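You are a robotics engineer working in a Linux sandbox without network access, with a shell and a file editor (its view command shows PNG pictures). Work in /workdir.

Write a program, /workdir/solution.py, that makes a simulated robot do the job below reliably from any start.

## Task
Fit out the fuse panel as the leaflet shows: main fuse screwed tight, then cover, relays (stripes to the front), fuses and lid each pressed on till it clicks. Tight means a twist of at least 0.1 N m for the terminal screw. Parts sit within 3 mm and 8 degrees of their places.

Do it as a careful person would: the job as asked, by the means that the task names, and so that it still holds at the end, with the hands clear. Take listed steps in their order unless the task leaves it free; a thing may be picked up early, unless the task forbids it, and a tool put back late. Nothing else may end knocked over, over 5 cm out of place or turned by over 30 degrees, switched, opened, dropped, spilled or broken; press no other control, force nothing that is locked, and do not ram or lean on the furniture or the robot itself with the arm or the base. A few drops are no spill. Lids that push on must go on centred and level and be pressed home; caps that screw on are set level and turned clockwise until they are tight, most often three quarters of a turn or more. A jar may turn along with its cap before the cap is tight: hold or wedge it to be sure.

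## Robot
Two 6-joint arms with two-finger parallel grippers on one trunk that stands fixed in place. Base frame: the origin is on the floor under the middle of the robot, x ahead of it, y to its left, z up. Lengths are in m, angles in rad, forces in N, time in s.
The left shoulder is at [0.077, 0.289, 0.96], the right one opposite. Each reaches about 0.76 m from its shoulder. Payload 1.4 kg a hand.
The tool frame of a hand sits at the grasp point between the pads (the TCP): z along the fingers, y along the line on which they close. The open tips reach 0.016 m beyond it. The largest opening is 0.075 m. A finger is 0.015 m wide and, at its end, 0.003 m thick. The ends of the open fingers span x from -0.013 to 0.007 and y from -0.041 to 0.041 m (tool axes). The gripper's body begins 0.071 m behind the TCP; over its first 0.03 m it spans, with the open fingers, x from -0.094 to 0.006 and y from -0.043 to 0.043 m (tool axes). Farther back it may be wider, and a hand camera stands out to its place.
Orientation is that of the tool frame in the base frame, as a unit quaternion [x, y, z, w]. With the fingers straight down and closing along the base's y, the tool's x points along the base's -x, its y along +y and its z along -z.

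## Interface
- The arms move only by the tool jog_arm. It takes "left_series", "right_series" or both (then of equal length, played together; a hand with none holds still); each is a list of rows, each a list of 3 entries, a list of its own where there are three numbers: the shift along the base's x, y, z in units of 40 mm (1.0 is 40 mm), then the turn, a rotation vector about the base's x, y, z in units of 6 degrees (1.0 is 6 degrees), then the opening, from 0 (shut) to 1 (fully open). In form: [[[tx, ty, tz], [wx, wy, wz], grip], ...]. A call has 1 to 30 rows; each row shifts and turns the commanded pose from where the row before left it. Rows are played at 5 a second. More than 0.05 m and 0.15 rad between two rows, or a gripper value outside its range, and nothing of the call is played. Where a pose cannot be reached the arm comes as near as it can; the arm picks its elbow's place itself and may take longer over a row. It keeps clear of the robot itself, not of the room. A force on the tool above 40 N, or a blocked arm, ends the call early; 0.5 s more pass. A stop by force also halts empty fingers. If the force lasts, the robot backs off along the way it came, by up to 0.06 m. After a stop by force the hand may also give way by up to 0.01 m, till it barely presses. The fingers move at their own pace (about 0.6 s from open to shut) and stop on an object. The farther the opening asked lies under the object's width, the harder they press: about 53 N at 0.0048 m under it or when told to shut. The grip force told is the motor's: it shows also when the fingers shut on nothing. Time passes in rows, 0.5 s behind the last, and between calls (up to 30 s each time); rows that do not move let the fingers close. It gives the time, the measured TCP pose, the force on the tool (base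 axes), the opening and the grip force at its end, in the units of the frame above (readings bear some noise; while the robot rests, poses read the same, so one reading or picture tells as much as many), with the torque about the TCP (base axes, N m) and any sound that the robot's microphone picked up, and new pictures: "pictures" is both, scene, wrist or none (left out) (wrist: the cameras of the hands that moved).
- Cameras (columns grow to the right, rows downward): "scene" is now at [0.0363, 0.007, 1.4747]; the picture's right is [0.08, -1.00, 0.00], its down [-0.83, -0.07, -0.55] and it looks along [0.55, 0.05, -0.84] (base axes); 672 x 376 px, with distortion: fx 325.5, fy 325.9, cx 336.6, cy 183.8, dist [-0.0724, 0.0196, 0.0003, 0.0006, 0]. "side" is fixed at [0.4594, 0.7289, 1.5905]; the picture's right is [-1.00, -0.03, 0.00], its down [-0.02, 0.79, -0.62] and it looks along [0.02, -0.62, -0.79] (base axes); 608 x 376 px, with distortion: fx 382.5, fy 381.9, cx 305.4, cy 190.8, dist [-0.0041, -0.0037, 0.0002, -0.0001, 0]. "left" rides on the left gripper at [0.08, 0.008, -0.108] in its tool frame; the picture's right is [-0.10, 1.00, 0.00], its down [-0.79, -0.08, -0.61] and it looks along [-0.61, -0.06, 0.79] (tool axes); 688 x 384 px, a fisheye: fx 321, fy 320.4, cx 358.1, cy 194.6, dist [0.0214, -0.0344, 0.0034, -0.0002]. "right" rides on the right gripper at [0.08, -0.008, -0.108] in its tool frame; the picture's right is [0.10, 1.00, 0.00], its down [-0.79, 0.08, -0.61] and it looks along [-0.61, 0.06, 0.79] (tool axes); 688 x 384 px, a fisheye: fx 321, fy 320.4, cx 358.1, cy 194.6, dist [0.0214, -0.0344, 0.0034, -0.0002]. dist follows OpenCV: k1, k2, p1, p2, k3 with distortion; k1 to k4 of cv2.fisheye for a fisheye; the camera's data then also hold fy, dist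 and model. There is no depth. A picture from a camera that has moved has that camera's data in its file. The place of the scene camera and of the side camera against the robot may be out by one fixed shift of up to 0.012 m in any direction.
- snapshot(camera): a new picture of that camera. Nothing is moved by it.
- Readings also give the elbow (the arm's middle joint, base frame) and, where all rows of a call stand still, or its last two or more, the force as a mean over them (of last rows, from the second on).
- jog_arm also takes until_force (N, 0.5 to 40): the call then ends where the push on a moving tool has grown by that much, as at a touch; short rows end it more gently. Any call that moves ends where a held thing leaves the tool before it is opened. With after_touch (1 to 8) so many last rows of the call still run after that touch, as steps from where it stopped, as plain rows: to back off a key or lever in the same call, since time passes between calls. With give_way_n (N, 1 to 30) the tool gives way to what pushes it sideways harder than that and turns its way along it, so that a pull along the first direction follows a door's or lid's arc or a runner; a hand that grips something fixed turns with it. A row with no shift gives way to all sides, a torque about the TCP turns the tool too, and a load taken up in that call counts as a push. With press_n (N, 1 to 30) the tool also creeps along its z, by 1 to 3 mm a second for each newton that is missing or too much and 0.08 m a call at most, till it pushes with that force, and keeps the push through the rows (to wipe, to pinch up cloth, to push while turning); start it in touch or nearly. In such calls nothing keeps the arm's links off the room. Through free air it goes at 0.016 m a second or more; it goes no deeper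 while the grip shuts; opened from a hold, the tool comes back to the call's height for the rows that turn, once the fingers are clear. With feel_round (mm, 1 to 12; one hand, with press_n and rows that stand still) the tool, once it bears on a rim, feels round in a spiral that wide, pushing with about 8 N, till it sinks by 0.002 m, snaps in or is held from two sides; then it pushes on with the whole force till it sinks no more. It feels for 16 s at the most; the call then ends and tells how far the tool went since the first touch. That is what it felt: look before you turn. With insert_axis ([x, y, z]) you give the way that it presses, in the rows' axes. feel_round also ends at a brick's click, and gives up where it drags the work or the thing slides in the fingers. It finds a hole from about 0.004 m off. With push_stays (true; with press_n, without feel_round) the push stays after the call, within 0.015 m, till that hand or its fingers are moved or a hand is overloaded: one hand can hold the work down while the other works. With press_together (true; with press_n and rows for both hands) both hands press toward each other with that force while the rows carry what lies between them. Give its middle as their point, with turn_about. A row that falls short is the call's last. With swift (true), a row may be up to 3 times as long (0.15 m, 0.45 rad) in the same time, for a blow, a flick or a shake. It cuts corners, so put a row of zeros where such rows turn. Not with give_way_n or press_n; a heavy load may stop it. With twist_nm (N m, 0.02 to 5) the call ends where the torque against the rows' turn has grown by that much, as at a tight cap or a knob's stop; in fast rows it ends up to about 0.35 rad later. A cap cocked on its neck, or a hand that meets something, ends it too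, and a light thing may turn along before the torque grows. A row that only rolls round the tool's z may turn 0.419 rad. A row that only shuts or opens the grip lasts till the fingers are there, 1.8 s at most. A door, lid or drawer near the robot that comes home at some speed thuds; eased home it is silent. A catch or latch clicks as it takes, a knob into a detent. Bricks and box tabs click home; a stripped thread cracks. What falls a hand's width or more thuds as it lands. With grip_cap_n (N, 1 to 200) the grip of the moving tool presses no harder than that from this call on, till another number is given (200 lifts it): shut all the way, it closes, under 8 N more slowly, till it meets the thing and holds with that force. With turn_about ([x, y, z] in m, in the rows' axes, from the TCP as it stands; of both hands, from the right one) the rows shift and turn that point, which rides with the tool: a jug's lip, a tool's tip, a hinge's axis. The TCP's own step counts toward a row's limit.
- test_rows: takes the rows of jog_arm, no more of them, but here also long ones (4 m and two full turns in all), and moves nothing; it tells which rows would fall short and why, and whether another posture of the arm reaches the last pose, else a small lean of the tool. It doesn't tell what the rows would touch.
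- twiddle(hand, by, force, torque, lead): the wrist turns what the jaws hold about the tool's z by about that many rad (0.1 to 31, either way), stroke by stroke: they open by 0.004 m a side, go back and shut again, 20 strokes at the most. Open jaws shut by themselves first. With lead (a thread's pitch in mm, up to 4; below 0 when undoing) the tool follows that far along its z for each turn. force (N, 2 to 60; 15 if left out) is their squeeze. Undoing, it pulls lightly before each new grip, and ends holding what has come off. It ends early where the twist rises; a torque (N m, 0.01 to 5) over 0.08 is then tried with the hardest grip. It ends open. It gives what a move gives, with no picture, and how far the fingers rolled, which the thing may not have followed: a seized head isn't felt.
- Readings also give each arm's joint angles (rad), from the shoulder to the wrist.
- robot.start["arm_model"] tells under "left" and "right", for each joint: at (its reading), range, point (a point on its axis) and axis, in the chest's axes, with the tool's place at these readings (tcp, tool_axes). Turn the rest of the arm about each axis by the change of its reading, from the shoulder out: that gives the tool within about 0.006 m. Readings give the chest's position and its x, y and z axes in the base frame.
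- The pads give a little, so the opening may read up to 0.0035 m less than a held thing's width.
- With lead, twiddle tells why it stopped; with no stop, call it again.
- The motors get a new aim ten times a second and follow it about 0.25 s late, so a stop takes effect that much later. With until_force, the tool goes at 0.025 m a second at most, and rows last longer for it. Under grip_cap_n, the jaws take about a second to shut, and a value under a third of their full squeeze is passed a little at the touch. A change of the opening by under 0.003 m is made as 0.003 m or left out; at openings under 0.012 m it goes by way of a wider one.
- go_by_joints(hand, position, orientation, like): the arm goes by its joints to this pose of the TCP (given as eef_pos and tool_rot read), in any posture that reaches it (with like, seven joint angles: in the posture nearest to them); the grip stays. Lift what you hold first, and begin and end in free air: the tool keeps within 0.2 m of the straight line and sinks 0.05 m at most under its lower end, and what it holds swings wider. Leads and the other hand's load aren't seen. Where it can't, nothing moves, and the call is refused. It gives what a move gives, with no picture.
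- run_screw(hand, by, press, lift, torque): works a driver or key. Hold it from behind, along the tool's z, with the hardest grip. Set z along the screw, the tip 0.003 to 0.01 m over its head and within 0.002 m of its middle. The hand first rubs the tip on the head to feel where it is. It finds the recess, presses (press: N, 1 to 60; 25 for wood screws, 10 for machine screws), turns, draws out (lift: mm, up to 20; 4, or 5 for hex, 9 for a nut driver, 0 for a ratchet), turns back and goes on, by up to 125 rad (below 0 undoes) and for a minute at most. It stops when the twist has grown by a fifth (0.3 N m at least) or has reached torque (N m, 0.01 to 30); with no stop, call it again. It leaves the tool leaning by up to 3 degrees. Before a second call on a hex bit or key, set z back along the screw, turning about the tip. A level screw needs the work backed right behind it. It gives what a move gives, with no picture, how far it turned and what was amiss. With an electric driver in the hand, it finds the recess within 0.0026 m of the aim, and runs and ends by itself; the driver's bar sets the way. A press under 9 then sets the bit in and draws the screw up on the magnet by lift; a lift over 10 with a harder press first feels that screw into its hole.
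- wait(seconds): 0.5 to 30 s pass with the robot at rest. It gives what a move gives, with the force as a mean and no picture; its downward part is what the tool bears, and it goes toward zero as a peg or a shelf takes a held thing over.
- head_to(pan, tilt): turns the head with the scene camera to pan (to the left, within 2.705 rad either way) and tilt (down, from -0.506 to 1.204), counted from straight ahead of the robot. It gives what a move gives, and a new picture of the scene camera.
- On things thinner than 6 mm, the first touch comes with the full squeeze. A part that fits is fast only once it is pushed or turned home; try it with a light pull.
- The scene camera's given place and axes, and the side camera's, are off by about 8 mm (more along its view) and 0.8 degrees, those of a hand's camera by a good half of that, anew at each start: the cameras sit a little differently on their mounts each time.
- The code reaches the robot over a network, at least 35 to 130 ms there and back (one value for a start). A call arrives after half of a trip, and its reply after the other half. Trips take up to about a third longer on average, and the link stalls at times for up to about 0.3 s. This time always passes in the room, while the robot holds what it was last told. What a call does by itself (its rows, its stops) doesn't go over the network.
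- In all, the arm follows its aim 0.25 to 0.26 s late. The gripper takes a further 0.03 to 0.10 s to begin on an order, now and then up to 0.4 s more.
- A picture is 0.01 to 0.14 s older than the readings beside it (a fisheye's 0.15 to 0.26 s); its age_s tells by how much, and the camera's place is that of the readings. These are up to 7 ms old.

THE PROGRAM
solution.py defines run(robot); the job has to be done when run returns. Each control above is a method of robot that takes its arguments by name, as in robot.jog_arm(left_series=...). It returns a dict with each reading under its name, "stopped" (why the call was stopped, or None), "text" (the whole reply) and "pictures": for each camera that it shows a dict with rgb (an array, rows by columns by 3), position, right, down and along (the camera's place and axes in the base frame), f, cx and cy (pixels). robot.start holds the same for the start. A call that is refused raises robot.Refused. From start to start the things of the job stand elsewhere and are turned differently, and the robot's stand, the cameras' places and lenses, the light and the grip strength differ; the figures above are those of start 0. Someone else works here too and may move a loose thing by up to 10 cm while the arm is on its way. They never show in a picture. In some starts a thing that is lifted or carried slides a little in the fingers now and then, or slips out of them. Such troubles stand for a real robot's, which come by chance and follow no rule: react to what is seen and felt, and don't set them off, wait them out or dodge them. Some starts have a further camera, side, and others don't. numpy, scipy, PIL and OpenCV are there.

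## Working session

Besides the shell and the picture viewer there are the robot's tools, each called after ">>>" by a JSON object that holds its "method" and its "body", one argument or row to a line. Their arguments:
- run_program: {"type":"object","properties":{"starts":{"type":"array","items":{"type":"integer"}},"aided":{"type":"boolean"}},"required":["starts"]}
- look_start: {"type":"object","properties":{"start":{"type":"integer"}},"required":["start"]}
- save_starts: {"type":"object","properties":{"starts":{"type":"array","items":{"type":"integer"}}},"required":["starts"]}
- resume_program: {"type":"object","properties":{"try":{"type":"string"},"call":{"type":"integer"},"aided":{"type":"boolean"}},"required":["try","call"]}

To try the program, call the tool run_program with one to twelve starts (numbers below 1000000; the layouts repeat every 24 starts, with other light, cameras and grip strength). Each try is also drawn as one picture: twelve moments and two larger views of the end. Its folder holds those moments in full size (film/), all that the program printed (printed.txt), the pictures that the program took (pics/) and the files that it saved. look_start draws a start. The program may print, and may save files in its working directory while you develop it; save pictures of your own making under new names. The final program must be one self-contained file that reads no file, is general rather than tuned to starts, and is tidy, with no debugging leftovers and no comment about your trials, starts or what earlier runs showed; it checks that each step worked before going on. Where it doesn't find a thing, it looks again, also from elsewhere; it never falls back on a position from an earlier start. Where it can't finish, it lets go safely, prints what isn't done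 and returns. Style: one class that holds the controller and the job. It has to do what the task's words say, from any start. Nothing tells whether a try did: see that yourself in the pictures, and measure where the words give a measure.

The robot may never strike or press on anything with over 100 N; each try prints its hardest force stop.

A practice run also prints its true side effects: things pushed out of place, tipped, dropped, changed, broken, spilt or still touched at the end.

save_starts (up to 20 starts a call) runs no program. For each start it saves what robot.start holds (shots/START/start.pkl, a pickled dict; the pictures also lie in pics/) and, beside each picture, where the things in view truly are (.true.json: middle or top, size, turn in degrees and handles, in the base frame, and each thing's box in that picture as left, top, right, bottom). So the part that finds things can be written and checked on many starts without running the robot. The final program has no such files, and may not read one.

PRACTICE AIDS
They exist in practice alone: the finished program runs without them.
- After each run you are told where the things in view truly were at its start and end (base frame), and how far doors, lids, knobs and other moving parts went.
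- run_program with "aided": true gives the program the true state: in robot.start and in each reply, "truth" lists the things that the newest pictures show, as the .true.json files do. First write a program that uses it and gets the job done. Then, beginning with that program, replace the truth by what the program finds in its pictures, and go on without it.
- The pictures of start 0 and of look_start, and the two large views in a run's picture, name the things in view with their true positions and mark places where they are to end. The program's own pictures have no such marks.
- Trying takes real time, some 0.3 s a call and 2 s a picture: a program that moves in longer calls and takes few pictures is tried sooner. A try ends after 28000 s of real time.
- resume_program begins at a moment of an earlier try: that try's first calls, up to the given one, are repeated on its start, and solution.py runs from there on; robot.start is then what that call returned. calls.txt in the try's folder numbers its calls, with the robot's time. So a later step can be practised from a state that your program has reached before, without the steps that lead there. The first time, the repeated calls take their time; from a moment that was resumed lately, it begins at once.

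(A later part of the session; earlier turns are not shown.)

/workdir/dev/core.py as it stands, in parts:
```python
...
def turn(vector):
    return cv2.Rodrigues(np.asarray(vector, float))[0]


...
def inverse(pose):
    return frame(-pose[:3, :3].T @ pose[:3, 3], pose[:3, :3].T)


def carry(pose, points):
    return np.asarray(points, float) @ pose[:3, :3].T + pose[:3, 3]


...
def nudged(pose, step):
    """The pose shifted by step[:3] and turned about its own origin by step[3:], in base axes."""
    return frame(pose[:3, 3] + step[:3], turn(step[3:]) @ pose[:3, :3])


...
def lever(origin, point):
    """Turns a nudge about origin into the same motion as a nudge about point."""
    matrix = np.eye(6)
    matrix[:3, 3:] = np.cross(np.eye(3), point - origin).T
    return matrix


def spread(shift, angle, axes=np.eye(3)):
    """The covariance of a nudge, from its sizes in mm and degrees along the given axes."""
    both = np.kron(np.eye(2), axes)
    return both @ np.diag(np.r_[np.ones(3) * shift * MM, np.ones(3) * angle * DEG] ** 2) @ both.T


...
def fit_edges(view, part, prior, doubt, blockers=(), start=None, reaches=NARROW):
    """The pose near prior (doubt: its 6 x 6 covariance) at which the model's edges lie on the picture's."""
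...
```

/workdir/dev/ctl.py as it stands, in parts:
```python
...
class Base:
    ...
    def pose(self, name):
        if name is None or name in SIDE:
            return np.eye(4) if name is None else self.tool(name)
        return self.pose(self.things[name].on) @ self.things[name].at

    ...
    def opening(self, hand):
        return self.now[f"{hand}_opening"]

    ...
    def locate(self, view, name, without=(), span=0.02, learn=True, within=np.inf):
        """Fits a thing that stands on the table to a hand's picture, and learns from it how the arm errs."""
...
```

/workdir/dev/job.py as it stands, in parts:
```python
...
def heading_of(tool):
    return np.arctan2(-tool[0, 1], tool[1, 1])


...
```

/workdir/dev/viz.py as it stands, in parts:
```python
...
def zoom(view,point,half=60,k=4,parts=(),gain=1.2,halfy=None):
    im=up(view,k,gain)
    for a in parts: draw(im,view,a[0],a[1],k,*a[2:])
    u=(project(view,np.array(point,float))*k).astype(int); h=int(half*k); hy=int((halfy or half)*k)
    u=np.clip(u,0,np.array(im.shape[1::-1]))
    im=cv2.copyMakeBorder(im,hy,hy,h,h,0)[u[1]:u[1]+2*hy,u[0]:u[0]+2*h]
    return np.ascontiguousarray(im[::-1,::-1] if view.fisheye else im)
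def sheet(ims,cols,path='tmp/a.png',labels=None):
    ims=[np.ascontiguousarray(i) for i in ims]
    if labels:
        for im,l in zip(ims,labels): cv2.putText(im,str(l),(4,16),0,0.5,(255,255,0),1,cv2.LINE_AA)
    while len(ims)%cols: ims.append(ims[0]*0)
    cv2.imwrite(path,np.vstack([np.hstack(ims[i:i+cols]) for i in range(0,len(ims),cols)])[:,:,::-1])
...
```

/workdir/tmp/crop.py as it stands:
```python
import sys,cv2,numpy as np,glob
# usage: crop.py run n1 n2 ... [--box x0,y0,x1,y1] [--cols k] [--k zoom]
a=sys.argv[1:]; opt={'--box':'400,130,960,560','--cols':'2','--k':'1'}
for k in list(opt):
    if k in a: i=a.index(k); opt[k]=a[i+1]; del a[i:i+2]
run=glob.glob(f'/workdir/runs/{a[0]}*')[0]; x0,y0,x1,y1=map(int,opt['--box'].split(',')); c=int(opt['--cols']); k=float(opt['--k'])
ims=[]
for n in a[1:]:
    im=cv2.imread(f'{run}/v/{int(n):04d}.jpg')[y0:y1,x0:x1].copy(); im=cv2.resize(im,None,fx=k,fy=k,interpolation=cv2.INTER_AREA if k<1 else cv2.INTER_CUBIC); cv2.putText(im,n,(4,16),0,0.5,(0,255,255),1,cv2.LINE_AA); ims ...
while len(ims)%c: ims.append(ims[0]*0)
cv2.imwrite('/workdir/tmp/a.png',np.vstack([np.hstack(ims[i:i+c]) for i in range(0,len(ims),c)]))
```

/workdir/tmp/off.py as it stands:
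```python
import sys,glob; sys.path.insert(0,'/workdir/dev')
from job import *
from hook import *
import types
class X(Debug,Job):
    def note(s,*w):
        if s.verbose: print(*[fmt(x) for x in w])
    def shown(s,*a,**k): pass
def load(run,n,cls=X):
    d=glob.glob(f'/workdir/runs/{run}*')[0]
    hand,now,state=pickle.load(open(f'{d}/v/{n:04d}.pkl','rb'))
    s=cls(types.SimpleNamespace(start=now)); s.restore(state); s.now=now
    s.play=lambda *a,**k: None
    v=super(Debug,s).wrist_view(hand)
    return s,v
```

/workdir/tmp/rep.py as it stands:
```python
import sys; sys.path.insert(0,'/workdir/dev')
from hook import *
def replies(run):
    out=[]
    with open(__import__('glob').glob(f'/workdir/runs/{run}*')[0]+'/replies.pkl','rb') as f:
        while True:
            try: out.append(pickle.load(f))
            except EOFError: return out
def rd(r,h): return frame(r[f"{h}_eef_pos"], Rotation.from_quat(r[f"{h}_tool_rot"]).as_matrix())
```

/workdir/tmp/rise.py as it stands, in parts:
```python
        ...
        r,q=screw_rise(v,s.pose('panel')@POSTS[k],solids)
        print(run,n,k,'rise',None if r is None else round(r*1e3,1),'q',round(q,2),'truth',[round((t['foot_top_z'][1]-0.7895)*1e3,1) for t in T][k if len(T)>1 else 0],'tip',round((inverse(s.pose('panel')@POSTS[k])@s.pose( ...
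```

```bash
cd /workdir; d=$(ls -d runs/* | tail -1); grep -E "=====|TROUBLE|SLID|hover|turned|rise|twist|lifted|<<|Error|File|strokes" $d/dbg.txt | cut -c1-130 | sed 's/tilt [0-9.]*//' | awk '/rise/{printf " | rise %s q%s",$3,$4; next} /hover/{printf "\n%s",$0; next} /turned/{printf " | %s %s tw %s h %s",$1,$3,$5,$6; next} {printf "\n%s",$0}'; echo; grep shift $d/dbg.txt | awk '$3>3.5{printf "%s%s ",$1,$3}'
```

```text
[52] ===== 4 tightening screw 0 106.50 cpu 0.51
[59] strokes 116.00 from 75.19
[66] hover 0 [0.74 0.66 0.48]  [(-109.0, 0.795), (-105.0, 0.795)] | rise 5.60 q0.95 | [67] 98.00 tw 0.0319 h -1.78
[68] hover 1 [1.09 2.99 0.78]  [(-109.0, 0.795), (165.0, 0.795)]
[69] hover 1 [-0.28  2.53  1.56]  [(-109.0, 0.795), (166.0, 0.795)]
[70] hover 1 [-0.15 -1.06 -1.60]  [(-109.0, 0.795), (166.0, 0.795)] | rise 5.40 q0.93 | [71] 98.00 tw 0.0216 h -3.64
[72] hover 2 [ 0.99 -0.42  0.50]  [(-109.0, 0.795), (75.0, 0.795)] | rise 5.00 q0.90 | [73] 98.00 tw 0.0126 h -2.78
[74] hover 3 [ 0.41 -0.51  0.02]  [(-109.0, 0.795), (-11.0, 0.795)] | rise 4.80 q0.93 | [75] 98.00 tw 0.0231 h -2.94
[76] hover 4 [1.13 0.01 1.90]  [(-109.0, 0.795), (-102.0, 0.795)] | rise 4.60 q0.95 | [77] 98.00 tw 0.0432 h -2.57
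[78] hover 5 [-0.14 -0.84  0.94]  [(-109.0, 0.795), (165.0, 0.794)] | rise 4.40 q0.95 | [79] 98.00 tw 0.0288 h 9.70
[80] hover 6 [ 0.18  1.10 -0.84]  [(-109.0, 0.795), (167.0, 0.794)] | rise 4.60 q0.92 | [81] 98.00 tw 0.0314 h -1.27
[82] hover 7 [0.26 0.62 0.34]  [(-109.0, 0.795), (79.0, 0.794)] | rise 4.40 q0.90 | [83] 98.00 tw 0.0656 h 0.13
[84] hover 8 [ 0.06  0.49 -0.44]  [(-109.0, 0.795), (-10.0, 0.794)] | rise 4.40 q0.89 | [85] 98.00 tw 0.0025 h -2.46
[86] hover 9 [-0.08 -0.47 -1.32]  [(-109.0, 0.795), (-103.0, 0.794)] | rise 3.80 q0.91 | [87] 98.00 tw 0.0493 h -1.94
[88] hover 10 [-0.25 -0.74 -2.16]  [(-109.0, 0.795), (168.0, 0.793)] | rise 3.60 q0.87 | [89] 98.00 tw 0.0135 h -2.68
[90] hover 11 [-0.14 -0.57 -0.42]  [(-109.0, 0.795), (78.0, 0.793)] | rise 3.00 q0.92 | [91] 98.00 tw 0.0541 h -2.43
[92] hover 12 [-0.24 -0.38 -0.27]  [(-109.0, 0.795), (-12.0, 0.793)] | rise 3.00 q0.92 | [93] 98.00 tw 0.0836 h -2.24
[94] hover 13 [ 0.11 -0.14 -1.25]  [(-109.0, 0.795), (-103.0, 0.793)] | rise 3.00 q0.90 | [95] 98.00 tw 0.0941 h -2.96
[96] hover 14 [-0.86  0.82  0.99]  [(-109.0, 0.795), (168.0, 0.792)] | rise 3.20 q0.87 | [97] 98.00 tw 0.0348 h -2.95
[98] hover 15 [-1.39  0.22 -0.26]  [(-109.0, 0.795), (79.0, 0.792)] | rise 2.80 q0.86 | [99] 98.00 tw 0.0320 h -2.69
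[100] hover 16 [-1.03 -0.14  0.16]  [(-109.0, 0.795), (-12.0, 0.792)] | rise 2.60 q0.85 | [101] 98.00 tw 0.0101 h -2.49
[102] hover 17 [ 0.05 -0.22 -1.75]  [(-109.0, 0.795), (-102.0, 0.792)] | rise 2.40 q0.90 | [103] 98.00 tw 0.0915 h -3.79
[104] hover 18 [ 0.19 -1.09  1.09]  [(-109.0, 0.795), (168.0, 0.791)] | rise 2.40 q0.88 | [105] 98.00 tw 0.0604 h -3.25
[106] hover 19 [-1.39 -0.80 -0.54]  [(-109.0, 0.795), (78.0, 0.791)] | rise 2.40 q0.89 | [107] 98.00 tw 0.0304 h -3.81
[108] hover 20 [1.50 0.37 1.19]  [(-109.0, 0.795), (-12.0, 0.791)] | rise 2.00 q0.88 | [109] 98.00 tw 0.0495 h -3.19
[110] hover 21 [-2.05 -0.28 -0.63]  [(-109.0, 0.795), (-102.0, 0.791)]
[111] hover 21 [1.08 1.16 1.67]  [(-109.0, 0.795), (-102.0, 0.791)] | rise 1.80 q0.93 | [112] 98.00 tw 0.0396 h -3.01
[113] hover 22 [ 0.40 -0.36 -0.08]  [(-109.0, 0.795), (168.0, 0.79)] | rise 1.80 q0.89 | [114] 98.00 tw 0.0209 h -3.57
[115] hover 23 [-0.44 -0.11 -0.11]  [(-109.0, 0.795), (78.0, 0.79)] | rise 1.60 q0.93 | [116] 98.00 tw 0.0296 h -3.71
[117] hover 24 [ 2.10  1.17 -0.17]  [(-109.0, 0.795), (-12.0, 0.79)]
[118] hover 24 [-1.45  1.47  0.23]  [(-109.0, 0.795), (-12.0, 0.79)]
[119] hover 24 [-0.73  0.64 -1.10]  [(-109.0, 0.795), (-12.0, 0.79)] | rise 1.20 q0.94
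[120]    << jog_arm 330.30 stopped in row 14 (right hand): the torque grew by the amount asked; the commanded pose is now the meas | [120] 85.52 tw -0.0530 h -3.08
[121] twist 0.0217 -0.0037 [(-109.0, 0.795), (-95.0, 0.79)]
[122] twist 0.27 -0.0035 [(-109.0, 0.795), (-96.0, 0.79)]
[123] lifted [(-109.0, 0.795), (-96.0, 0.79)]
[123] ===== 5 tightening screw 1 334.70 cpu 39.33
[123] strokes 128.00 from 75.39
[128] hover 0 [-0.01  1.38 -0.24]  [(-109.0, 0.795), (-96.0, 0.79)] | rise 5.60 q0.93 | [129] 98.00 tw 0.0321 h -2.74
[130] hover 1 [1.49 0.69 0.80]  [(169.0, 0.795), (-96.0, 0.79)] | rise 4.80 q0.95 | [131] 98.00 tw 0.0521 h -2.45
[132] hover 2 [-0.57 -0.07 -0.31]  [(79.0, 0.795), (-96.0, 0.79)] | rise 5.00 q0.91 | [133] 98.00 tw 0.0122 h -2.80
[134] hover 3 [-0.25  0.05 -0.01]  [(-11.0, 0.795), (-96.0, 0.79)] | rise 5.00 q0.92 | [135] 98.00 tw 0.0706 h -2.62
[136] SLID [0.31 1.81 3.56] [ 1.15 -0.14  0.04]
[136] hover 4 [-0.55 -0.42 -0.40]  [(-101.0, 0.794), (-96.0, 0.79)] | rise 4.40 q0.93 | [137] 98.00 tw 0.0235 h -2.87
[138] hover 5 [-0.23  0.07  0.05]  [(170.0, 0.794), (-96.0, 0.79)] | rise 4.00 q0.92 | [139] 98.00 tw 0.0527 h -2.81
[140] hover 6 [-0.19  0.31 -0.63]  [(80.0, 0.794), (-96.0, 0.79)] | rise 4.40 q0.91 | [141] 98.00 tw 0.0427 h -3.16
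[142] hover 7 [-0.05  0.33  0.76]  [(-10.0, 0.794), (-96.0, 0.79)] | rise 3.80 q0.93 | [143] 98.00 tw 0.0523 h -2.30
[144] hover 8 [-0.22  0.41  0.34]  [(-100.0, 0.794), (-96.0, 0.79)] | rise 3.80 q0.92 | [145] 98.00 tw 0.0231 h -3.43
[146] hover 9 [ 0.23 -0.46  0.55]  [(170.0, 0.793), (-96.0, 0.79)] | rise 3.40 q0.92 | [147] 98.00 tw 0.0326 h -3.41
[148] hover 10 [-0.79 -0.78 -0.58]  [(80.0, 0.793), (-96.0, 0.79)] | rise 3.40 q0.92 | [149] 98.00 tw 0.0324 h -2.58
[150] hover 11 [-0.71  0.04 -0.10]  [(34.0, 0.793), (-96.0, 0.79)] | rise 2.80 q0.93 | [151] 98.00 tw 0.0129 h -2.77
[152] hover 12 [ 0.42  0.23 -0.44]  [(-10.0, 0.793), (-96.0, 0.79)] | rise 2.80 q0.90 | [153] 98.00 tw 0.0377 h -2.39
[154] hover 13 [-0.97  0.35 -0.68]  [(-100.0, 0.792), (-96.0, 0.79)] | rise 2.80 q0.88 | [155] 98.00 tw 0.0435 h -3.99
[156] hover 14 [ 0.66 -0.78  1.00]  [(169.0, 0.792), (-96.0, 0.79)] | rise 3.00 q0.86 | [157] 98.00 tw 0.0312 h -2.78
[158] hover 15 [-1.12  0.58 -1.55]  [(116.0, 0.792), (-96.0, 0.79)] | rise 2.60 q0.85 | [159] 98.00 tw 0.0456 h -3.20
[160] hover 16 [ 0.00 -0.13  0.03]  [(116.0, 0.792), (-96.0, 0.79)] | rise 2.60 q0.89 | [161] 98.00 tw 0.0550 h -2.82
[162] hover 17 [ 1.01 -0.07  2.04]  [(99.0, 0.792), (-96.0, 0.79)] | rise 3.00 q0.87 | [163] 98.00 tw 0.0584 h -2.87
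[164] hover 18 [-0.31  0.67 -0.96]  [(99.0, 0.792), (-96.0, 0.79)] | rise 2.60 q0.94 | [165] 98.00 tw 0.0545 h -2.16
[166] hover 19 [-1.43  1.07 -0.28]  [(99.0, 0.792), (-96.0, 0.79)] | rise 2.40 q0.90 | [167] 98.00 tw 0.0366 h -2.66
[168] hover 20 [1.30 0.03 1.21]  [(99.0, 0.792), (-96.0, 0.79)] | rise 2.80 q0.87 | [169] 98.00 tw 0.0338 h -2.70
[170] hover 21 [-0.25  0.12 -0.67]  [(82.0, 0.792), (-96.0, 0.79)] | rise 2.80 q0.92 | [171] 98.00 tw 0.0350 h -2.40
[172] hover 22 [0.21 0.45 1.68]  [(34.0, 0.792), (-96.0, 0.79)] | rise 2.80 q0.85 | [173] 98.00 tw 0.0465 h -2.62
[174] hover 23 [-0.05  0.25 -0.68]  [(34.0, 0.792), (-96.0, 0.79)] | rise 2.60 q0.88 | [175] 98.00 tw 0.0772 h -2.92
[176] hover 24 [0.95 0.21 0.33]  [(-10.0, 0.792), (-96.0, 0.79)] | rise 2.60 q0.83 | [177] 98.00 tw 0.0060 h -1.68
[178] hover 25 [-0.37 -0.13 -0.23]  [(-57.0, 0.792), (-96.0, 0.79)] | rise 2.20 q0.90 | [179] 98.00 tw 0.0257 h -2.25
[180] hover 26 [-0.27  0.24 -0.21]  [(-57.0, 0.792), (-96.0, 0.79)] | rise 2.60 q0.88 | [181] 98.00 tw 0.0551 h -1.68
[182] hover 27 [-0.36 -0.40 -0.45]  [(-57.0, 0.792), (-96.0, 0.79)] | rise 2.60 q0.89 | [183] 98.00 tw 0.0450 h -2.77
[184] hover 28 [0.42 0.55 0.31]  [(-57.0, 0.792), (-96.0, 0.79)] | rise 2.60 q0.86 | [185] 98.00 tw 0.0118 h -2.96
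[186] hover 29 [-0.30  0.73  0.21]  [(-57.0, 0.792), (-96.0, 0.79)] | rise 2.40 q0.86 | [187] 98.00 tw 0.0165 h -2.02
[188] hover 30 [ 0.70 -0.05 -0.52]  [(-57.0, 0.792), (-96.0, 0.79)] | rise 2.40 q0.86 | [189] 98.00 tw 0.0468 h -2.03
[190] hover 31 [-0.44 -0.63  0.36]  [(-57.0, 0.792), (-96.0, 0.79)] | rise 2.60 q0.89 | [191] 98.00 tw 0.0163 h -2.51
[192] hover 32 [-0.98  0.29 -0.36]  [(-57.0, 0.792), (-96.0, 0.79)] | rise 2.40 q0.85 | [193] 98.00 tw 0.0467 h -2.27
[194] hover 33 [0.25 0.34 0.33]  [(-57.0, 0.792), (-96.0, 0.79)] | rise 2.60 q0.86 | [195] 98.00 tw 0.0362 h -2.15
[196] hover 34 [-0.63  0.18 -0.14]  [(-58.0, 0.792), (-96.0, 0.79)] | rise 2.40 q0.85 | [197] 98.00 tw -0.0055 h -3.00
[198] hover 35 [ 0.06 -0.24 -0.67]  [(-58.0, 0.792), (-96.0, 0.79)] | rise 2.20 q0.84 | [199] 98.00 tw 0.0068 h -2.20
[200] hover 36 [-0.05  0.09 -0.25]  [(-58.0, 0.792), (-96.0, 0.79)] | rise 2.40 q0.86 | [201] 98.00 tw 0.0058 h -2.43
[202] hover 37 [-0.22  0.76 -0.47]  [(-58.0, 0.792), (-96.0, 0.79)] | rise 2.40 q0.85 | [203] 98.00 tw 0.0488 h -2.25
[204] hover 38 [-0.05 -0.64  0.18]  [(-58.0, 0.792), (-96.0, 0.79)] | rise 2.40 q0.84 | [205] 98.00 tw 0.0061 h -2.62
[206] hover 39 [-0.63 -0.72 -0.52]  [(-58.0, 0.792), (-96.0, 0.79)] | rise 2.60 q0.85 | [207] 98.00 tw 0.0567 h -2.55
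[208] hover 40 [-0.93 -0.45  1.57]  [(-59.0, 0.792), (-96.0, 0.79)] | rise 2.60 q0.90 | [209] 98.00 tw 0.0155 h -2.55
[210] hover 41 [-0.08 -0.18 -1.62]  [(-61.0, 0.792), (-96.0, 0.79)] | rise 2.80 q0.89 | [211] 98.00 tw 0.0180 h -2.75
[212] hover 42 [ 0.04 -0.26  0.17]  [(-62.0, 0.792), (-96.0, 0.79)] | rise 2.60 q0.85 | [213] 98.00 tw 0.0174 h -2.25
[214] hover 43 [ 0.69 -0.54  1.19]  [(-62.0, 0.792), (-96.0, 0.79)] | rise 2.40 q0.86 | [215] 98.00 tw 0.0221 h -1.47
[216] hover 44 [-0.35  0.02 -0.44]  [(-63.0, 0.792), (-96.0, 0.79)] | rise 2.40 q0.86 | [217] 98.00 tw 0.0579 h -2.53
[218] TROUBLE tightening screw 1 the screw 1 does not get tight
[218] strokes 128.00 from 75.39
[223] hover 0 [-1.29  1.91  0.00]  [(-64.0, 0.792), (-96.0, 0.79)]
[224] hover 0 [ 0.46  1.03 -0.45]  [(-64.0, 0.792), (-96.0, 0.79)] | rise 2.40 q0.88 | [225] 98.00 tw 0.0440 h -3.06
[226] hover 1 [-0.02  0.30 -0.04]  [(-64.0, 0.792), (-96.0, 0.79)] | rise 2.40 q0.90 | [227] 98.00 tw 0.0152 h -1.85
[228] hover 2 [ 0.78 -0.56  0.39]  [(-65.0, 0.792), (-96.0, 0.79)] | rise 2.60 q0.92 | [229] 98.00 tw 0.0363 h -1.32
[230] hover 3 [-0.98  0.54  0.70]  [(-82.0, 0.792), (-96.0, 0.79)] | rise 2.20 q0.86 | [231] 98.00 tw -0.0014 h -2.99
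[232] hover 4 [ 0.59 -0.41 -0.69]  [(-82.0, 0.792), (-96.0, 0.79)] | rise 2.20 q0.89 | [233] 98.00 tw 0.0273 h -3.02
[234] hover 5 [-0.65  0.45  0.80]  [(-82.0, 0.792), (-96.0, 0.79)] | rise 2.40 q0.86 | [235] 98.00 tw 0.0642 h -1.88
[236] hover 6 [-1.00 -0.64 -0.56]  [(-90.0, 0.792), (-96.0, 0.79)] | rise 2.40 q0.87 | [237] 98.00 tw 0.0167 h -1.92
[238] hover 7 [ 0.28 -1.04  0.49]  [(-90.0, 0.792), (-96.0, 0.79)] | rise 2.40 q0.88 | [239] 98.00 tw 0.0454 h -3.27
[240] hover 8 [-0.48  0.40  0.28]  [(-121.0, 0.791), (-96.0, 0.79)] | rise 2.60 q0.85 | [241] 98.00 tw 0.0533 h -2.09
[242] hover 9 [-0.28 -0.09 -0.31]  [(-121.0, 0.791), (-96.0, 0.79)] | rise 2.60 q0.86 | [243] 98.00 tw 0.0150 h -2.22
[244] hover 10 [-0.33 -0.27  0.27]  [(-121.0, 0.791), (-96.0, 0.79)] | rise 2.40 q0.84 | [245] 98.00 tw 0.0406 h -5.61
[246] hover 11 [0.46 1.27 0.56]  [(-122.0, 0.791), (-96.0, 0.79)] | rise 2.20 q0.90 | [247] 98.00 tw 0.0112 h -4.85
[248] hover 12 [-0.21  0.50 -1.65]  [(-132.0, 0.791), (-96.0, 0.79)] | rise 2.40 q0.93 | [249] 98.00 tw 0.0112 h -6.43
[250] hover 13 [1.08 0.33 0.53]  [(-133.0, 0.791), (-96.0, 0.79)] | rise 2.60 q0.94 | [251] 98.00 tw 0.0127 h -5.42
[252] hover 14 [-1.06 -0.24 -0.78]  [(-134.0, 0.791), (-96.0, 0.79)] | rise 2.60 q0.91 | [253] 98.00 tw 0.0103 h -4.96
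[254] hover 15 [ 0.50 -0.65  1.22]  [(-134.0, 0.791), (-96.0, 0.79)] | rise 2.40 q0.92 | [255] 98.00 tw 0.0280 h -5.38
[256] hover 16 [-0.62  0.97 -0.23]  [(-136.0, 0.791), (-96.0, 0.79)] | rise 2.00 q0.94 | [257] 98.00 tw 0.0409 h -5.66
[258] hover 17 [-0.39 -0.26  0.68]  [(-137.0, 0.791), (-96.0, 0.79)] | rise 2.20 q0.92 | [259] 98.00 tw -0.0076 h -5.12
[260] hover 18 [-0.80 -0.26 -0.06]  [(-138.0, 0.791), (-96.0, 0.79)] | rise 2.40 q0.93 | [261] 98.00 tw 0.0201 h -5.14
[262] hover 19 [ 0.35 -0.61 -1.22]  [(-138.0, 0.791), (-96.0, 0.79)] | rise 2.60 q0.89 | [263] 98.00 tw 0.0388 h -4.95
[264] hover 20 [0.15 0.01 0.37]  [(-138.0, 0.791), (-96.0, 0.79)] | rise 2.40 q0.90 | [265] 98.00 tw 0.0309 h -5.23
[266] hover 21 [-0.60 -0.31 -0.40]  [(-138.0, 0.791), (-96.0, 0.79)] | rise 2.40 q0.92 | [267] 98.00 tw 0.0299 h -5.74
[268] hover 22 [-0.86 -0.56 -0.97]  [(-138.0, 0.791), (-96.0, 0.79)] | rise 2.40 q0.91 | [269] 98.00 tw 0.0400 h -4.66
[270] hover 23 [0.77 0.60 2.49]  [(-138.0, 0.791), (-96.0, 0.79)] | rise 2.40 q0.92 | [271] 98.00 tw 0.0512 h -5.90
[272] hover 24 [-0.71 -0.14  0.98]  [(-140.0, 0.791), (-96.0, 0.79)] | rise 2.40 q0.90 | [273] 98.00 tw 0.0305 h -5.67
[274] hover 25 [-0.02 -0.73 -1.52]  [(-141.0, 0.791), (-96.0, 0.79)] | rise 2.60 q0.91 | [275] 98.00 tw 0.0099 h -4.07
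[276] hover 26 [ 0.19 -0.94  0.59]  [(-141.0, 0.791), (-96.0, 0.79)] | rise 2.40 q0.91 | [277] 98.00 tw 0.0095 h -3.27
[278] hover 27 [-0.03  0.15  1.14]  [(-141.0, 0.791), (-96.0, 0.79)] | rise 2.40 q0.89 | [279] 98.00 tw -0.0203 h -5.33
[280] hover 28 [-0.51  0.14  0.92]  [(-141.0, 0.791), (-96.0, 0.79)] | rise 2.40 q0.87 | [281] 98.00 tw -0.0000 h -4.21
[282] hover 29 [-1.00 -0.12  0.26]  [(-141.0, 0.791), (-96.0, 0.79)] | rise 2.60 q0.87 | [283] 98.00 tw 0.0306 h -4.96
[284] hover 30 [0.55 1.06 0.59]  [(-141.0, 0.791), (-96.0, 0.79)] | rise 2.40 q0.90 | [285] 98.00 tw -0.0007 h -4.62
[286] hover 31 [-0.34 -0.67 -1.16]  [(-141.0, 0.791), (-96.0, 0.79)] | rise 2.20 q0.93 | [287] 98.00 tw 0.0506 h -5.06
[288] hover 32 [0.18 0.23 0.21]  [(-141.0, 0.791), (-96.0, 0.79)] | rise 2.60 q0.89 | [289] 98.00 tw 0.0001 h -4.35
[290] hover 33 [ 0.94  0.87 -0.78]  [(-141.0, 0.791), (-96.0, 0.79)] | rise 2.40 q0.88 | [291] 98.00 tw 0.0401 h -4.60
[292] hover 34 [-0.16 -0.38 -1.41]  [(-141.0, 0.791), (-96.0, 0.79)] | rise 2.40 q0.89 | [293] 98.00 tw -0.0008 h -5.63
[294] hover 35 [-0.59  0.77  0.51]  [(-142.0, 0.791), (-96.0, 0.79)] | rise 2.60 q0.85 | [295] 98.00 tw 0.0389 h -5.57
[296] hover 36 [-0.14 -0.45  0.08]  [(-142.0, 0.791), (-96.0, 0.79)] | rise 2.40 q0.86 | [297] 98.00 tw 0.0701 h -5.18
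[298] hover 37 [-0.17  0.31  0.68]  [(-142.0, 0.791), (-96.0, 0.79)] | rise 2.40 q0.89 | [299] 98.00 tw 0.0199 h -6.00
[300] hover 38 [-0.18 -0.77  0.12]  [(-142.0, 0.791), (-96.0, 0.79)] | rise 2.40 q0.86 | [301] 98.00 tw 0.0202 h -5.50
[302] hover 39 [ 0.41  0.61 -1.18]  [(-150.0, 0.791), (-96.0, 0.79)] | rise 2.40 q0.89 | [303] 98.00 tw 0.0586 h -5.47
[304] hover 40 [-0.27  0.63 -0.55]  [(-150.0, 0.791), (-96.0, 0.79)] | rise 2.20 q0.92 | [305] 98.00 tw 0.0199 h -4.92
[306] hover 41 [-0.41  0.69 -0.41]  [(-150.0, 0.791), (-96.0, 0.79)] | rise 2.20 q0.91 | [307] 98.00 tw 0.0506 h -5.33
[308] hover 42 [1.66 0.15 0.58]  [(-150.0, 0.791), (-96.0, 0.79)] | rise 2.40 q0.91 | [309] 98.00 tw 0.0303 h -5.18
[310] hover 43 [-0.22 -0.75 -0.15]  [(-150.0, 0.791), (-96.0, 0.79)] | rise 2.40 q0.89 | [311] 98.00 tw -0.0019 h -6.36
[312] hover 44 [-0.37 -0.32 -0.34]  [(-150.0, 0.791), (-96.0, 0.79)] | rise 2.20 q0.88 | [313] 98.00 tw -0.0009 h -6.69
[314] TROUBLE tightening screw 1 the screw 1 does not get tight
[328] TROUBLE tightening screw 1 the stand is not where it was seen
[333] TROUBLE tightening screw 1 the stand is not where it was seen
[338] TROUBLE tightening screw 1 the stand is not where it was seen
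[338] ===== 6 screwdriver put back 979.20 cpu 92.47
[338] ===== 7 cover 979.20 cpu 92.47
[53]3.56 [54]5.34 [55]5.31 [60]3.74 [61]5.96 [65]7.47 [317]10.30 [318]10.43 [326]70.38 [327]75.42 [328]11.75 [331]70.94 [332]76.80 [333]10.92 [336]69.97 [337]76.79 [338]30.41 
```

```bash
cd /workdir; python tmp/crop.py 039 134 136 148 160 190 250 --cols 6 --box 560,280,780,768 --k 1.1; grep -E "^\[(13[4-8]|148|160|190|250)\] fit|^\[(31[4-9]|32[0-8])\]" runs/039*/dbg.txt | grep -v survey | cut -c1-140
```

```text
[134] fit driver 0.69 85 [-0.27  0.06  0.02] [0.07 0.25 0.02]
[134] fit driver 0.72 89 [-0.03  0.09 -0.27] [0.07 0.85 0.05]
[136] fit driver 0.49 61 [ 0.43  0.46 -0.02] [ 0.24 -0.32  0.02]
[136] fit driver 0.75 88 [2.26 0.59 3.54] [ 0.39 -1.47  0.05]
[138] fit driver 0.74 87 [-0.20  0.00 -0.07] [0.03 0.15 0.01]
[138] fit driver 0.74 87 [-0.24  0.00 -0.04] [0.04 0.06 0.03]
[148] fit driver 0.72 86 [-0.09 -0.07 -0.05] [-0.04  0.08  0.01]
[148] fit driver 0.74 88 [ 0.08 -0.09 -0.18] [-0.10  0.37  0.04]
[160] fit driver 0.72 81 [0.41 0.11 0.16] [ 0.14 -0.32  0.01]
[160] fit driver 0.73 81 [ 0.72  0.17 -0.02] [ 0.22 -0.08  0.03]
[190] fit driver 0.75 86 [-0.44  0.03 -0.15] [0.04 0.35 0.00]
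[190] fit driver 0.75 86 [-0.35  0.04 -0.27] [0.05 0.53 0.01]
[250] fit driver 0.79 88 [-0.06  0.03  0.04] [-0.02  0.03  0.01]
[250] fit driver 0.81 94 [-0.93 -0.10  1.10] [-0.22 -1.34  0.01]
[314] TROUBLE tightening screw 1 the screw 1 does not get tight
[314] travel room 38.30 lift 0
[316] travel room 32.76 lift 0.0150
[317] locate stand 0.89 106 [ 9.31 -5.15  1.53] [-0.09 -0.27  3.60]
[317]    shift 10.30
[318] locate stand 0.87 103 [ 9.28 -5.31  1.69] [-0.09 -0.24  3.63]
[318]    shift 10.43
[318] fit driver 0.75 86 [-0.19 -0.02 -0.13] [ 0.09  0.14 -0.00]
[318] fit driver 0.70 84 [-0.82 -0.05  0.51] [ 0.04 -0.87 -0.01]
[318] off seat [-9.91 -8.72 49.67] [-0.22  0.63 -3.68] F [ 1.00 -0.70 -0.10] 933.70
[319] locate stand 0.81 101 [ 0.65 -0.52  1.20] [-0.07 -0.18 -0.29]
[319]    shift 1.28
[319] fit driver 0.75 87 [-0.18  0.06 -0.01] [0.05 0.14 0.00]
[319] fit driver 0.79 95 [-0.82  0.01  0.69] [ 0.02 -0.97  0.02]
[319] off seat [-2.29 -0.22 35.46] [-0.01  0.23  0.21] F [-1.30 -0.40 -0.30] 935.30
[320] locate stand 0.70 97 [-0.39  0.18 -0.15] [-0.01 -0.06 -0.15]
[320]    shift 0.58
[320] off seat [-2.39 -3.10 27.70] [-0.72  0.64  0.38] F [-1.90  0.20  3.50] 937.40
[320] peck [0.00 0.00] [0.00 0.00] [-2.39 -3.10 27.70] ('truth-est', array([-13.17,  13.63,   7.34]), 'tilt', 83, 'est', np.float64(1.4))
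[321] off seat [16.72 -3.21 19.04] [-0.93 -4.53  0.63] F [-2.50  2.70 28.70] 939.20
[323] travel room 24.51 lift 0.0150
[325] travel room 22.05 lift 0.0150
[326] locate stand 0.29 39 [ 35.07 -53.93  -0.12] [ 0.02  0.03 36.75]
[326]    shift 70.38
[326] travel room 26.23 lift 0
[327] locate stand 0.26 47 [52.86 54.32  0.11] [ 0.00 -0.02  1.96]
[327]    shift 75.42
[327] travel room 32.14 lift 0.0300
[328] locate stand 0.0410 5 [ -4.07 -17.08   0.11] [ -0.01  -0.01 -39.30]
[328]    shift 11.75
[328] TROUBLE tightening screw 1 the stand is not where it was seen
[328] travel room 28.86 lift 0
```

View /workdir/tmp/a.png

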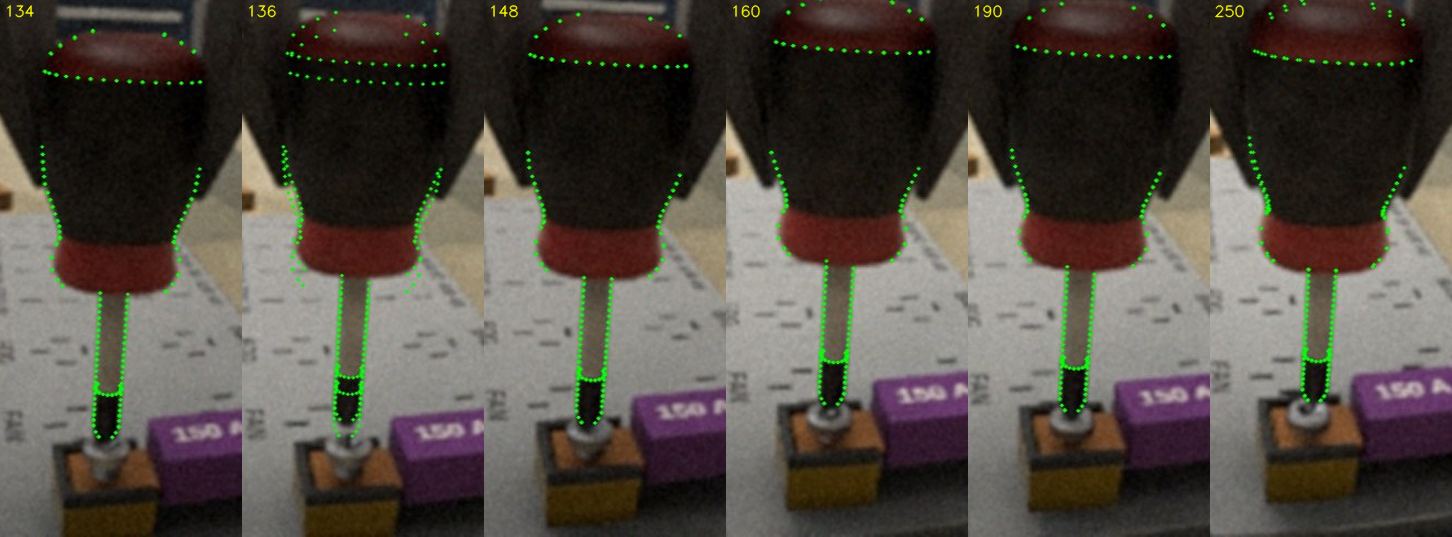

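```bash
cd /workdir/tmp; python - <<'E'
from off import *
from rep import *
R=replies('039'); last=None
for n,k,kw,r in R:
    D=[t for t in r.get('truth') or [] if 'screwdriver' in t['name']]
    if D and os.path.exists(f'/workdir/runs/039_start38/v/{n:04d}.pkl'):
        s,v=load('039',n); s.verbose=False
        if s.things['driver'].on=='right':
            s.locate(v,'stand' if n>314 else 'panel',learn=False); P=s.pose('driver')
            print(n,D[0]['centre'],D[0]['tilt'],D[0]['yaw'],D[0]['foot_top_z'],'truth-est',np.array(D[0]['centre'])*1e3-carry(P,[0,0,0.0475])*1e3)
        else: print(n,D[0]['centre'],D[0]['tilt'],D[0]['size'],D[0]['foot_top_z'])
for n in (60,66,72,90,110,128,134,138,140,144,148,150,152,154,156,158,160,170,190,210,224,240,246,250,280,312,318,320):
    s,v=load('039',n); at=s.things['driver'].at; G=inverse(at)
    print(n,'tip in tool',at[:3,3]*1e3,'TCP in driver',G[:3,3]*1e3,'tilt',round(np.arccos(-at[2,2])/DEG,1),'open',s.opening('right'))
E
```

```text
317 [0.456, -0.298, 0.85] 84 -139.0 [0.8, 0.9] truth-est [-14.20  13.38   5.98]
318 [0.456, -0.298, 0.85] 84 -139.0 [0.8, 0.9] truth-est [-13.68  13.46   6.46]
319 [0.466, -0.302, 0.836] 84 -131.0 [0.786, 0.886] truth-est [-13.73  14.07   6.53]
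320 [0.464, -0.303, 0.828] 83 -135.0 [0.778, 0.879] truth-est [-13.14  13.59   6.27]
60 tip in tool [46.74  0.00 55.23] TCP in driver [ 0.51  0.00 72.35] tilt 39.8 open 0.0307
66 tip in tool [45.59 -0.70 57.76] TCP in driver [ 0.44  0.30 73.59] tilt 37.9 open 0.0307
72 tip in tool [46.37 -0.75 57.11] TCP in driver [ 0.34  0.65 73.57] tilt 38.8 open 0.0307
90 tip in tool [47.78 -0.96 56.76] TCP in driver [ 0.14  0.89 74.19] tilt 40.0 open 0.0307
110 tip in tool [49.36 -1.05 56.37] TCP in driver [-0.04  0.77 74.93] tilt 41.2 open 0.0307
128 tip in tool [50.84 -1.24 55.60] TCP in driver [-0.59  0.39 75.35] tilt 42.9 open 0.0307
134 tip in tool [51.14 -1.19 55.55] TCP in driver [-0.73  0.47 75.50] tilt 43.2 open 0.0307
138 tip in tool [47.27 -0.55 54.44] TCP in driver [-1.14  0.41 72.09] tilt 41.9 open 0.0305
140 tip in tool [47.35 -0.55 54.32] TCP in driver [-1.15  0.46 72.05] tilt 42.0 open 0.0305
144 tip in tool [47.63 -0.53 54.24] TCP in driver [-1.16  0.44 72.18] tilt 42.2 open 0.0305
148 tip in tool [47.94 -0.58 54.23] TCP in driver [-1.19  0.49 72.37] tilt 42.4 open 0.0305
150 tip in tool [47.87 -0.60 54.20] TCP in driver [-1.20  0.44 72.30] tilt 42.4 open 0.0305
152 tip in tool [47.41 -0.61 54.67] TCP in driver [-1.19  0.38 72.35] tilt 41.9 open 0.0305
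154 tip in tool [45.79 -0.79 54.60] TCP in driver [-1.27  0.45 71.25] tilt 41.0 open 0.0302
156 tip in tool [45.74 -0.83 54.49] TCP in driver [-1.29  0.41 71.13] tilt 41.1 open 0.0302
158 tip in tool [43.69 -0.46 53.98] TCP in driver [-1.41  0.22 69.43] tilt 40.1 open 0.03
160 tip in tool [43.27 -0.34 54.12] TCP in driver [-1.43  0.27 69.28] tilt 39.8 open 0.03
170 tip in tool [43.62 -0.25 54.36] TCP in driver [-1.45  0.26 69.68] tilt 39.9 open 0.03
190 tip in tool [44.93 -0.17 54.14] TCP in driver [-1.45  0.19 70.34] tilt 40.9 open 0.03
210 tip in tool [45.84 -0.11 54.31] TCP in driver [-1.46  0.07 71.05] tilt 41.3 open 0.0298
224 tip in tool [43.72 -0.06 54.82] TCP in driver [-1.56  0.02 70.10] tilt 39.8 open 0.0295
240 tip in tool [44.78 -0.06 54.46] TCP in driver [-1.63  0.18 70.49] tilt 40.8 open 0.0295
246 tip in tool [41.52  0.10 57.09] TCP in driver [-1.64  0.11 70.58] tilt 37.4 open 0.0293
250 tip in tool [41.70  0.11 57.10] TCP in driver [-1.61  0.04 70.69] tilt 37.4 open 0.0293
280 tip in tool [43.88  0.36 56.36] TCP in driver [-1.39 -0.18 71.42] tilt 39.0 open 0.0293
312 tip in tool [46.13  1.60 56.12] TCP in driver [-1.14 -0.64 72.65] tilt 40.3 open 0.0293
318 tip in tool [46.13  1.60 56.12] TCP in driver [-1.14 -0.64 72.65] tilt 40.3 open 0.0293
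320 tip in tool [46.50  1.63 55.99] TCP in driver [-1.13 -0.50 72.79] tilt 40.6 open 0.0293
```

```bash
cd /workdir/tmp; python - <<'E'
from off import *
ims=[]
for n in (60,66,110,134,138,148,160,190,250,312,318,319):
    s,v=load('039',n); s.verbose=False; s.sight=None
    s.locate(v,'stand' if n>314 else 'panel',learn=False)
    tool=s.tool('right'); axes=turn((0,0,heading_of(tool))); res=[]
    for dp in (-8,-4,0,4,8):
        pose=s.pose('driver'); over=lever(tool[:3,3],pose[:3,3])
        pose=nudged(pose,over@np.r_[0,0,0,axes[:,1]*dp*DEG])
        for it in range(4):
            over=lever(tool[:3,3],pose[:3,3])
            f=fit_edges(v,s.things['driver'].model,pose,over@spread(np.array([3,0.8,3]),np.array([1,8,1]),axes)@over.T,(),None,WIDE if it==0 else NARROW); pose=f.pose
        res.append((f.count,f.match,pose))
    c,m,pose=max(res,key=lambda r:r[0]); at=inverse(tool)@pose
    print(n,c,round(m,2),'tip',at[:3,3]*1e3,'TCP',inverse(at)[:3,3]*1e3,'tilt',round(np.arccos(-at[2,2])/DEG,1),'world tilt',round(np.arccos(pose[2,2])/DEG,1),'all',[(r[0],round(np.arccos(-(inverse(tool)@r[2])[2,2])/DEG,1).item()) for r in res])
    if n in (66,134,190,319): ims.append(zoom(v,carry(pose,[0,0,0.055]),60,3,[(s.things['driver'].model,pose)],1.8,125))
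sheet(ims,4,'a.png')
E
```

```text
60 80 0.7 tip [44.71 -0.40 60.56] TCP [-4.73  0.17 75.13] tilt 40.0 world tilt 0.8 all [(80, 40.0), (80, 40.0), (80, 40.0), (65, 41.7), (65, 41.7)]
66 88 0.78 tip [45.21 -0.39 61.66] TCP [-7.63  0.11 76.08] tilt 42.0 world tilt 4.2 all [(87, 42.0), (88, 42.0), (87, 42.0), (87, 42.0), (86, 41.9)]
110 85 0.7 tip [49.94 -1.18 57.28] TCP [-3.62  0.41 75.92] tilt 43.8 world tilt 2.5 all [(85, 43.8), (85, 43.8), (85, 43.8), (85, 43.8), (85, 43.8)]
134 88 0.72 tip [51.21 -1.13 56.11] TCP [-2.37  0.44 75.94] tilt 44.2 world tilt 1.4 all [(87, 44.2), (87, 44.2), (87, 44.2), (88, 44.2), (87, 44.2)]
138 87 0.74 tip [47.30 -0.56 54.33] TCP [-0.97  0.42 72.03] tilt 41.8 world tilt 0.4 all [(86, 41.8), (87, 41.8), (87, 41.8), (86, 41.8), (87, 41.8)]
148 87 0.73 tip [47.87 -0.61 54.55] TCP [-1.95  0.40 72.55] tilt 42.8 world tilt 0.5 all [(86, 42.8), (85, 42.8), (86, 42.8), (87, 42.8), (86, 42.8)]
160 90 0.8 tip [43.17 -0.25 55.25] TCP [-3.80  0.23 70.01] tilt 41.1 world tilt 0.6 all [(80, 39.3), (89, 41.0), (87, 41.0), (89, 41.1), (90, 41.1)]
190 90 0.79 tip [44.95 -0.14 54.51] TCP [-2.37  0.21 70.62] tilt 41.4 world tilt 0.9 all [(88, 41.4), (87, 41.4), (87, 41.4), (90, 41.4), (89, 41.4)]
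250 95 0.81 tip [41.70 -0.10 54.07] TCP [ 3.96 -0.00 68.17] tilt 34.3 world tilt 3.4 all [(93, 34.3), (95, 34.3), (92, 34.6), (92, 34.6), (90, 34.7)]
312 91 0.77 tip [46.34  1.63 54.82] TCP [ 1.49 -0.35 71.78] tilt 39.0 world tilt 1.1 all [(90, 39.0), (89, 39.0), (91, 39.0), (90, 39.2), (90, 39.2)]
318 96 0.76 tip [46.60  1.47 51.29] TCP [ 8.21 -0.19 68.83] tilt 35.5 world tilt 3.6 all [(94, 35.5), (96, 35.5), (95, 35.5), (95, 35.5), (96, 35.5)]
319 100 0.79 tip [46.73  1.49 51.53] TCP [ 7.76 -0.04 69.15] tilt 35.8 world tilt 3.9 all [(100, 35.8), (100, 35.8), (100, 35.8), (100, 35.8), (99, 36.1)]
```

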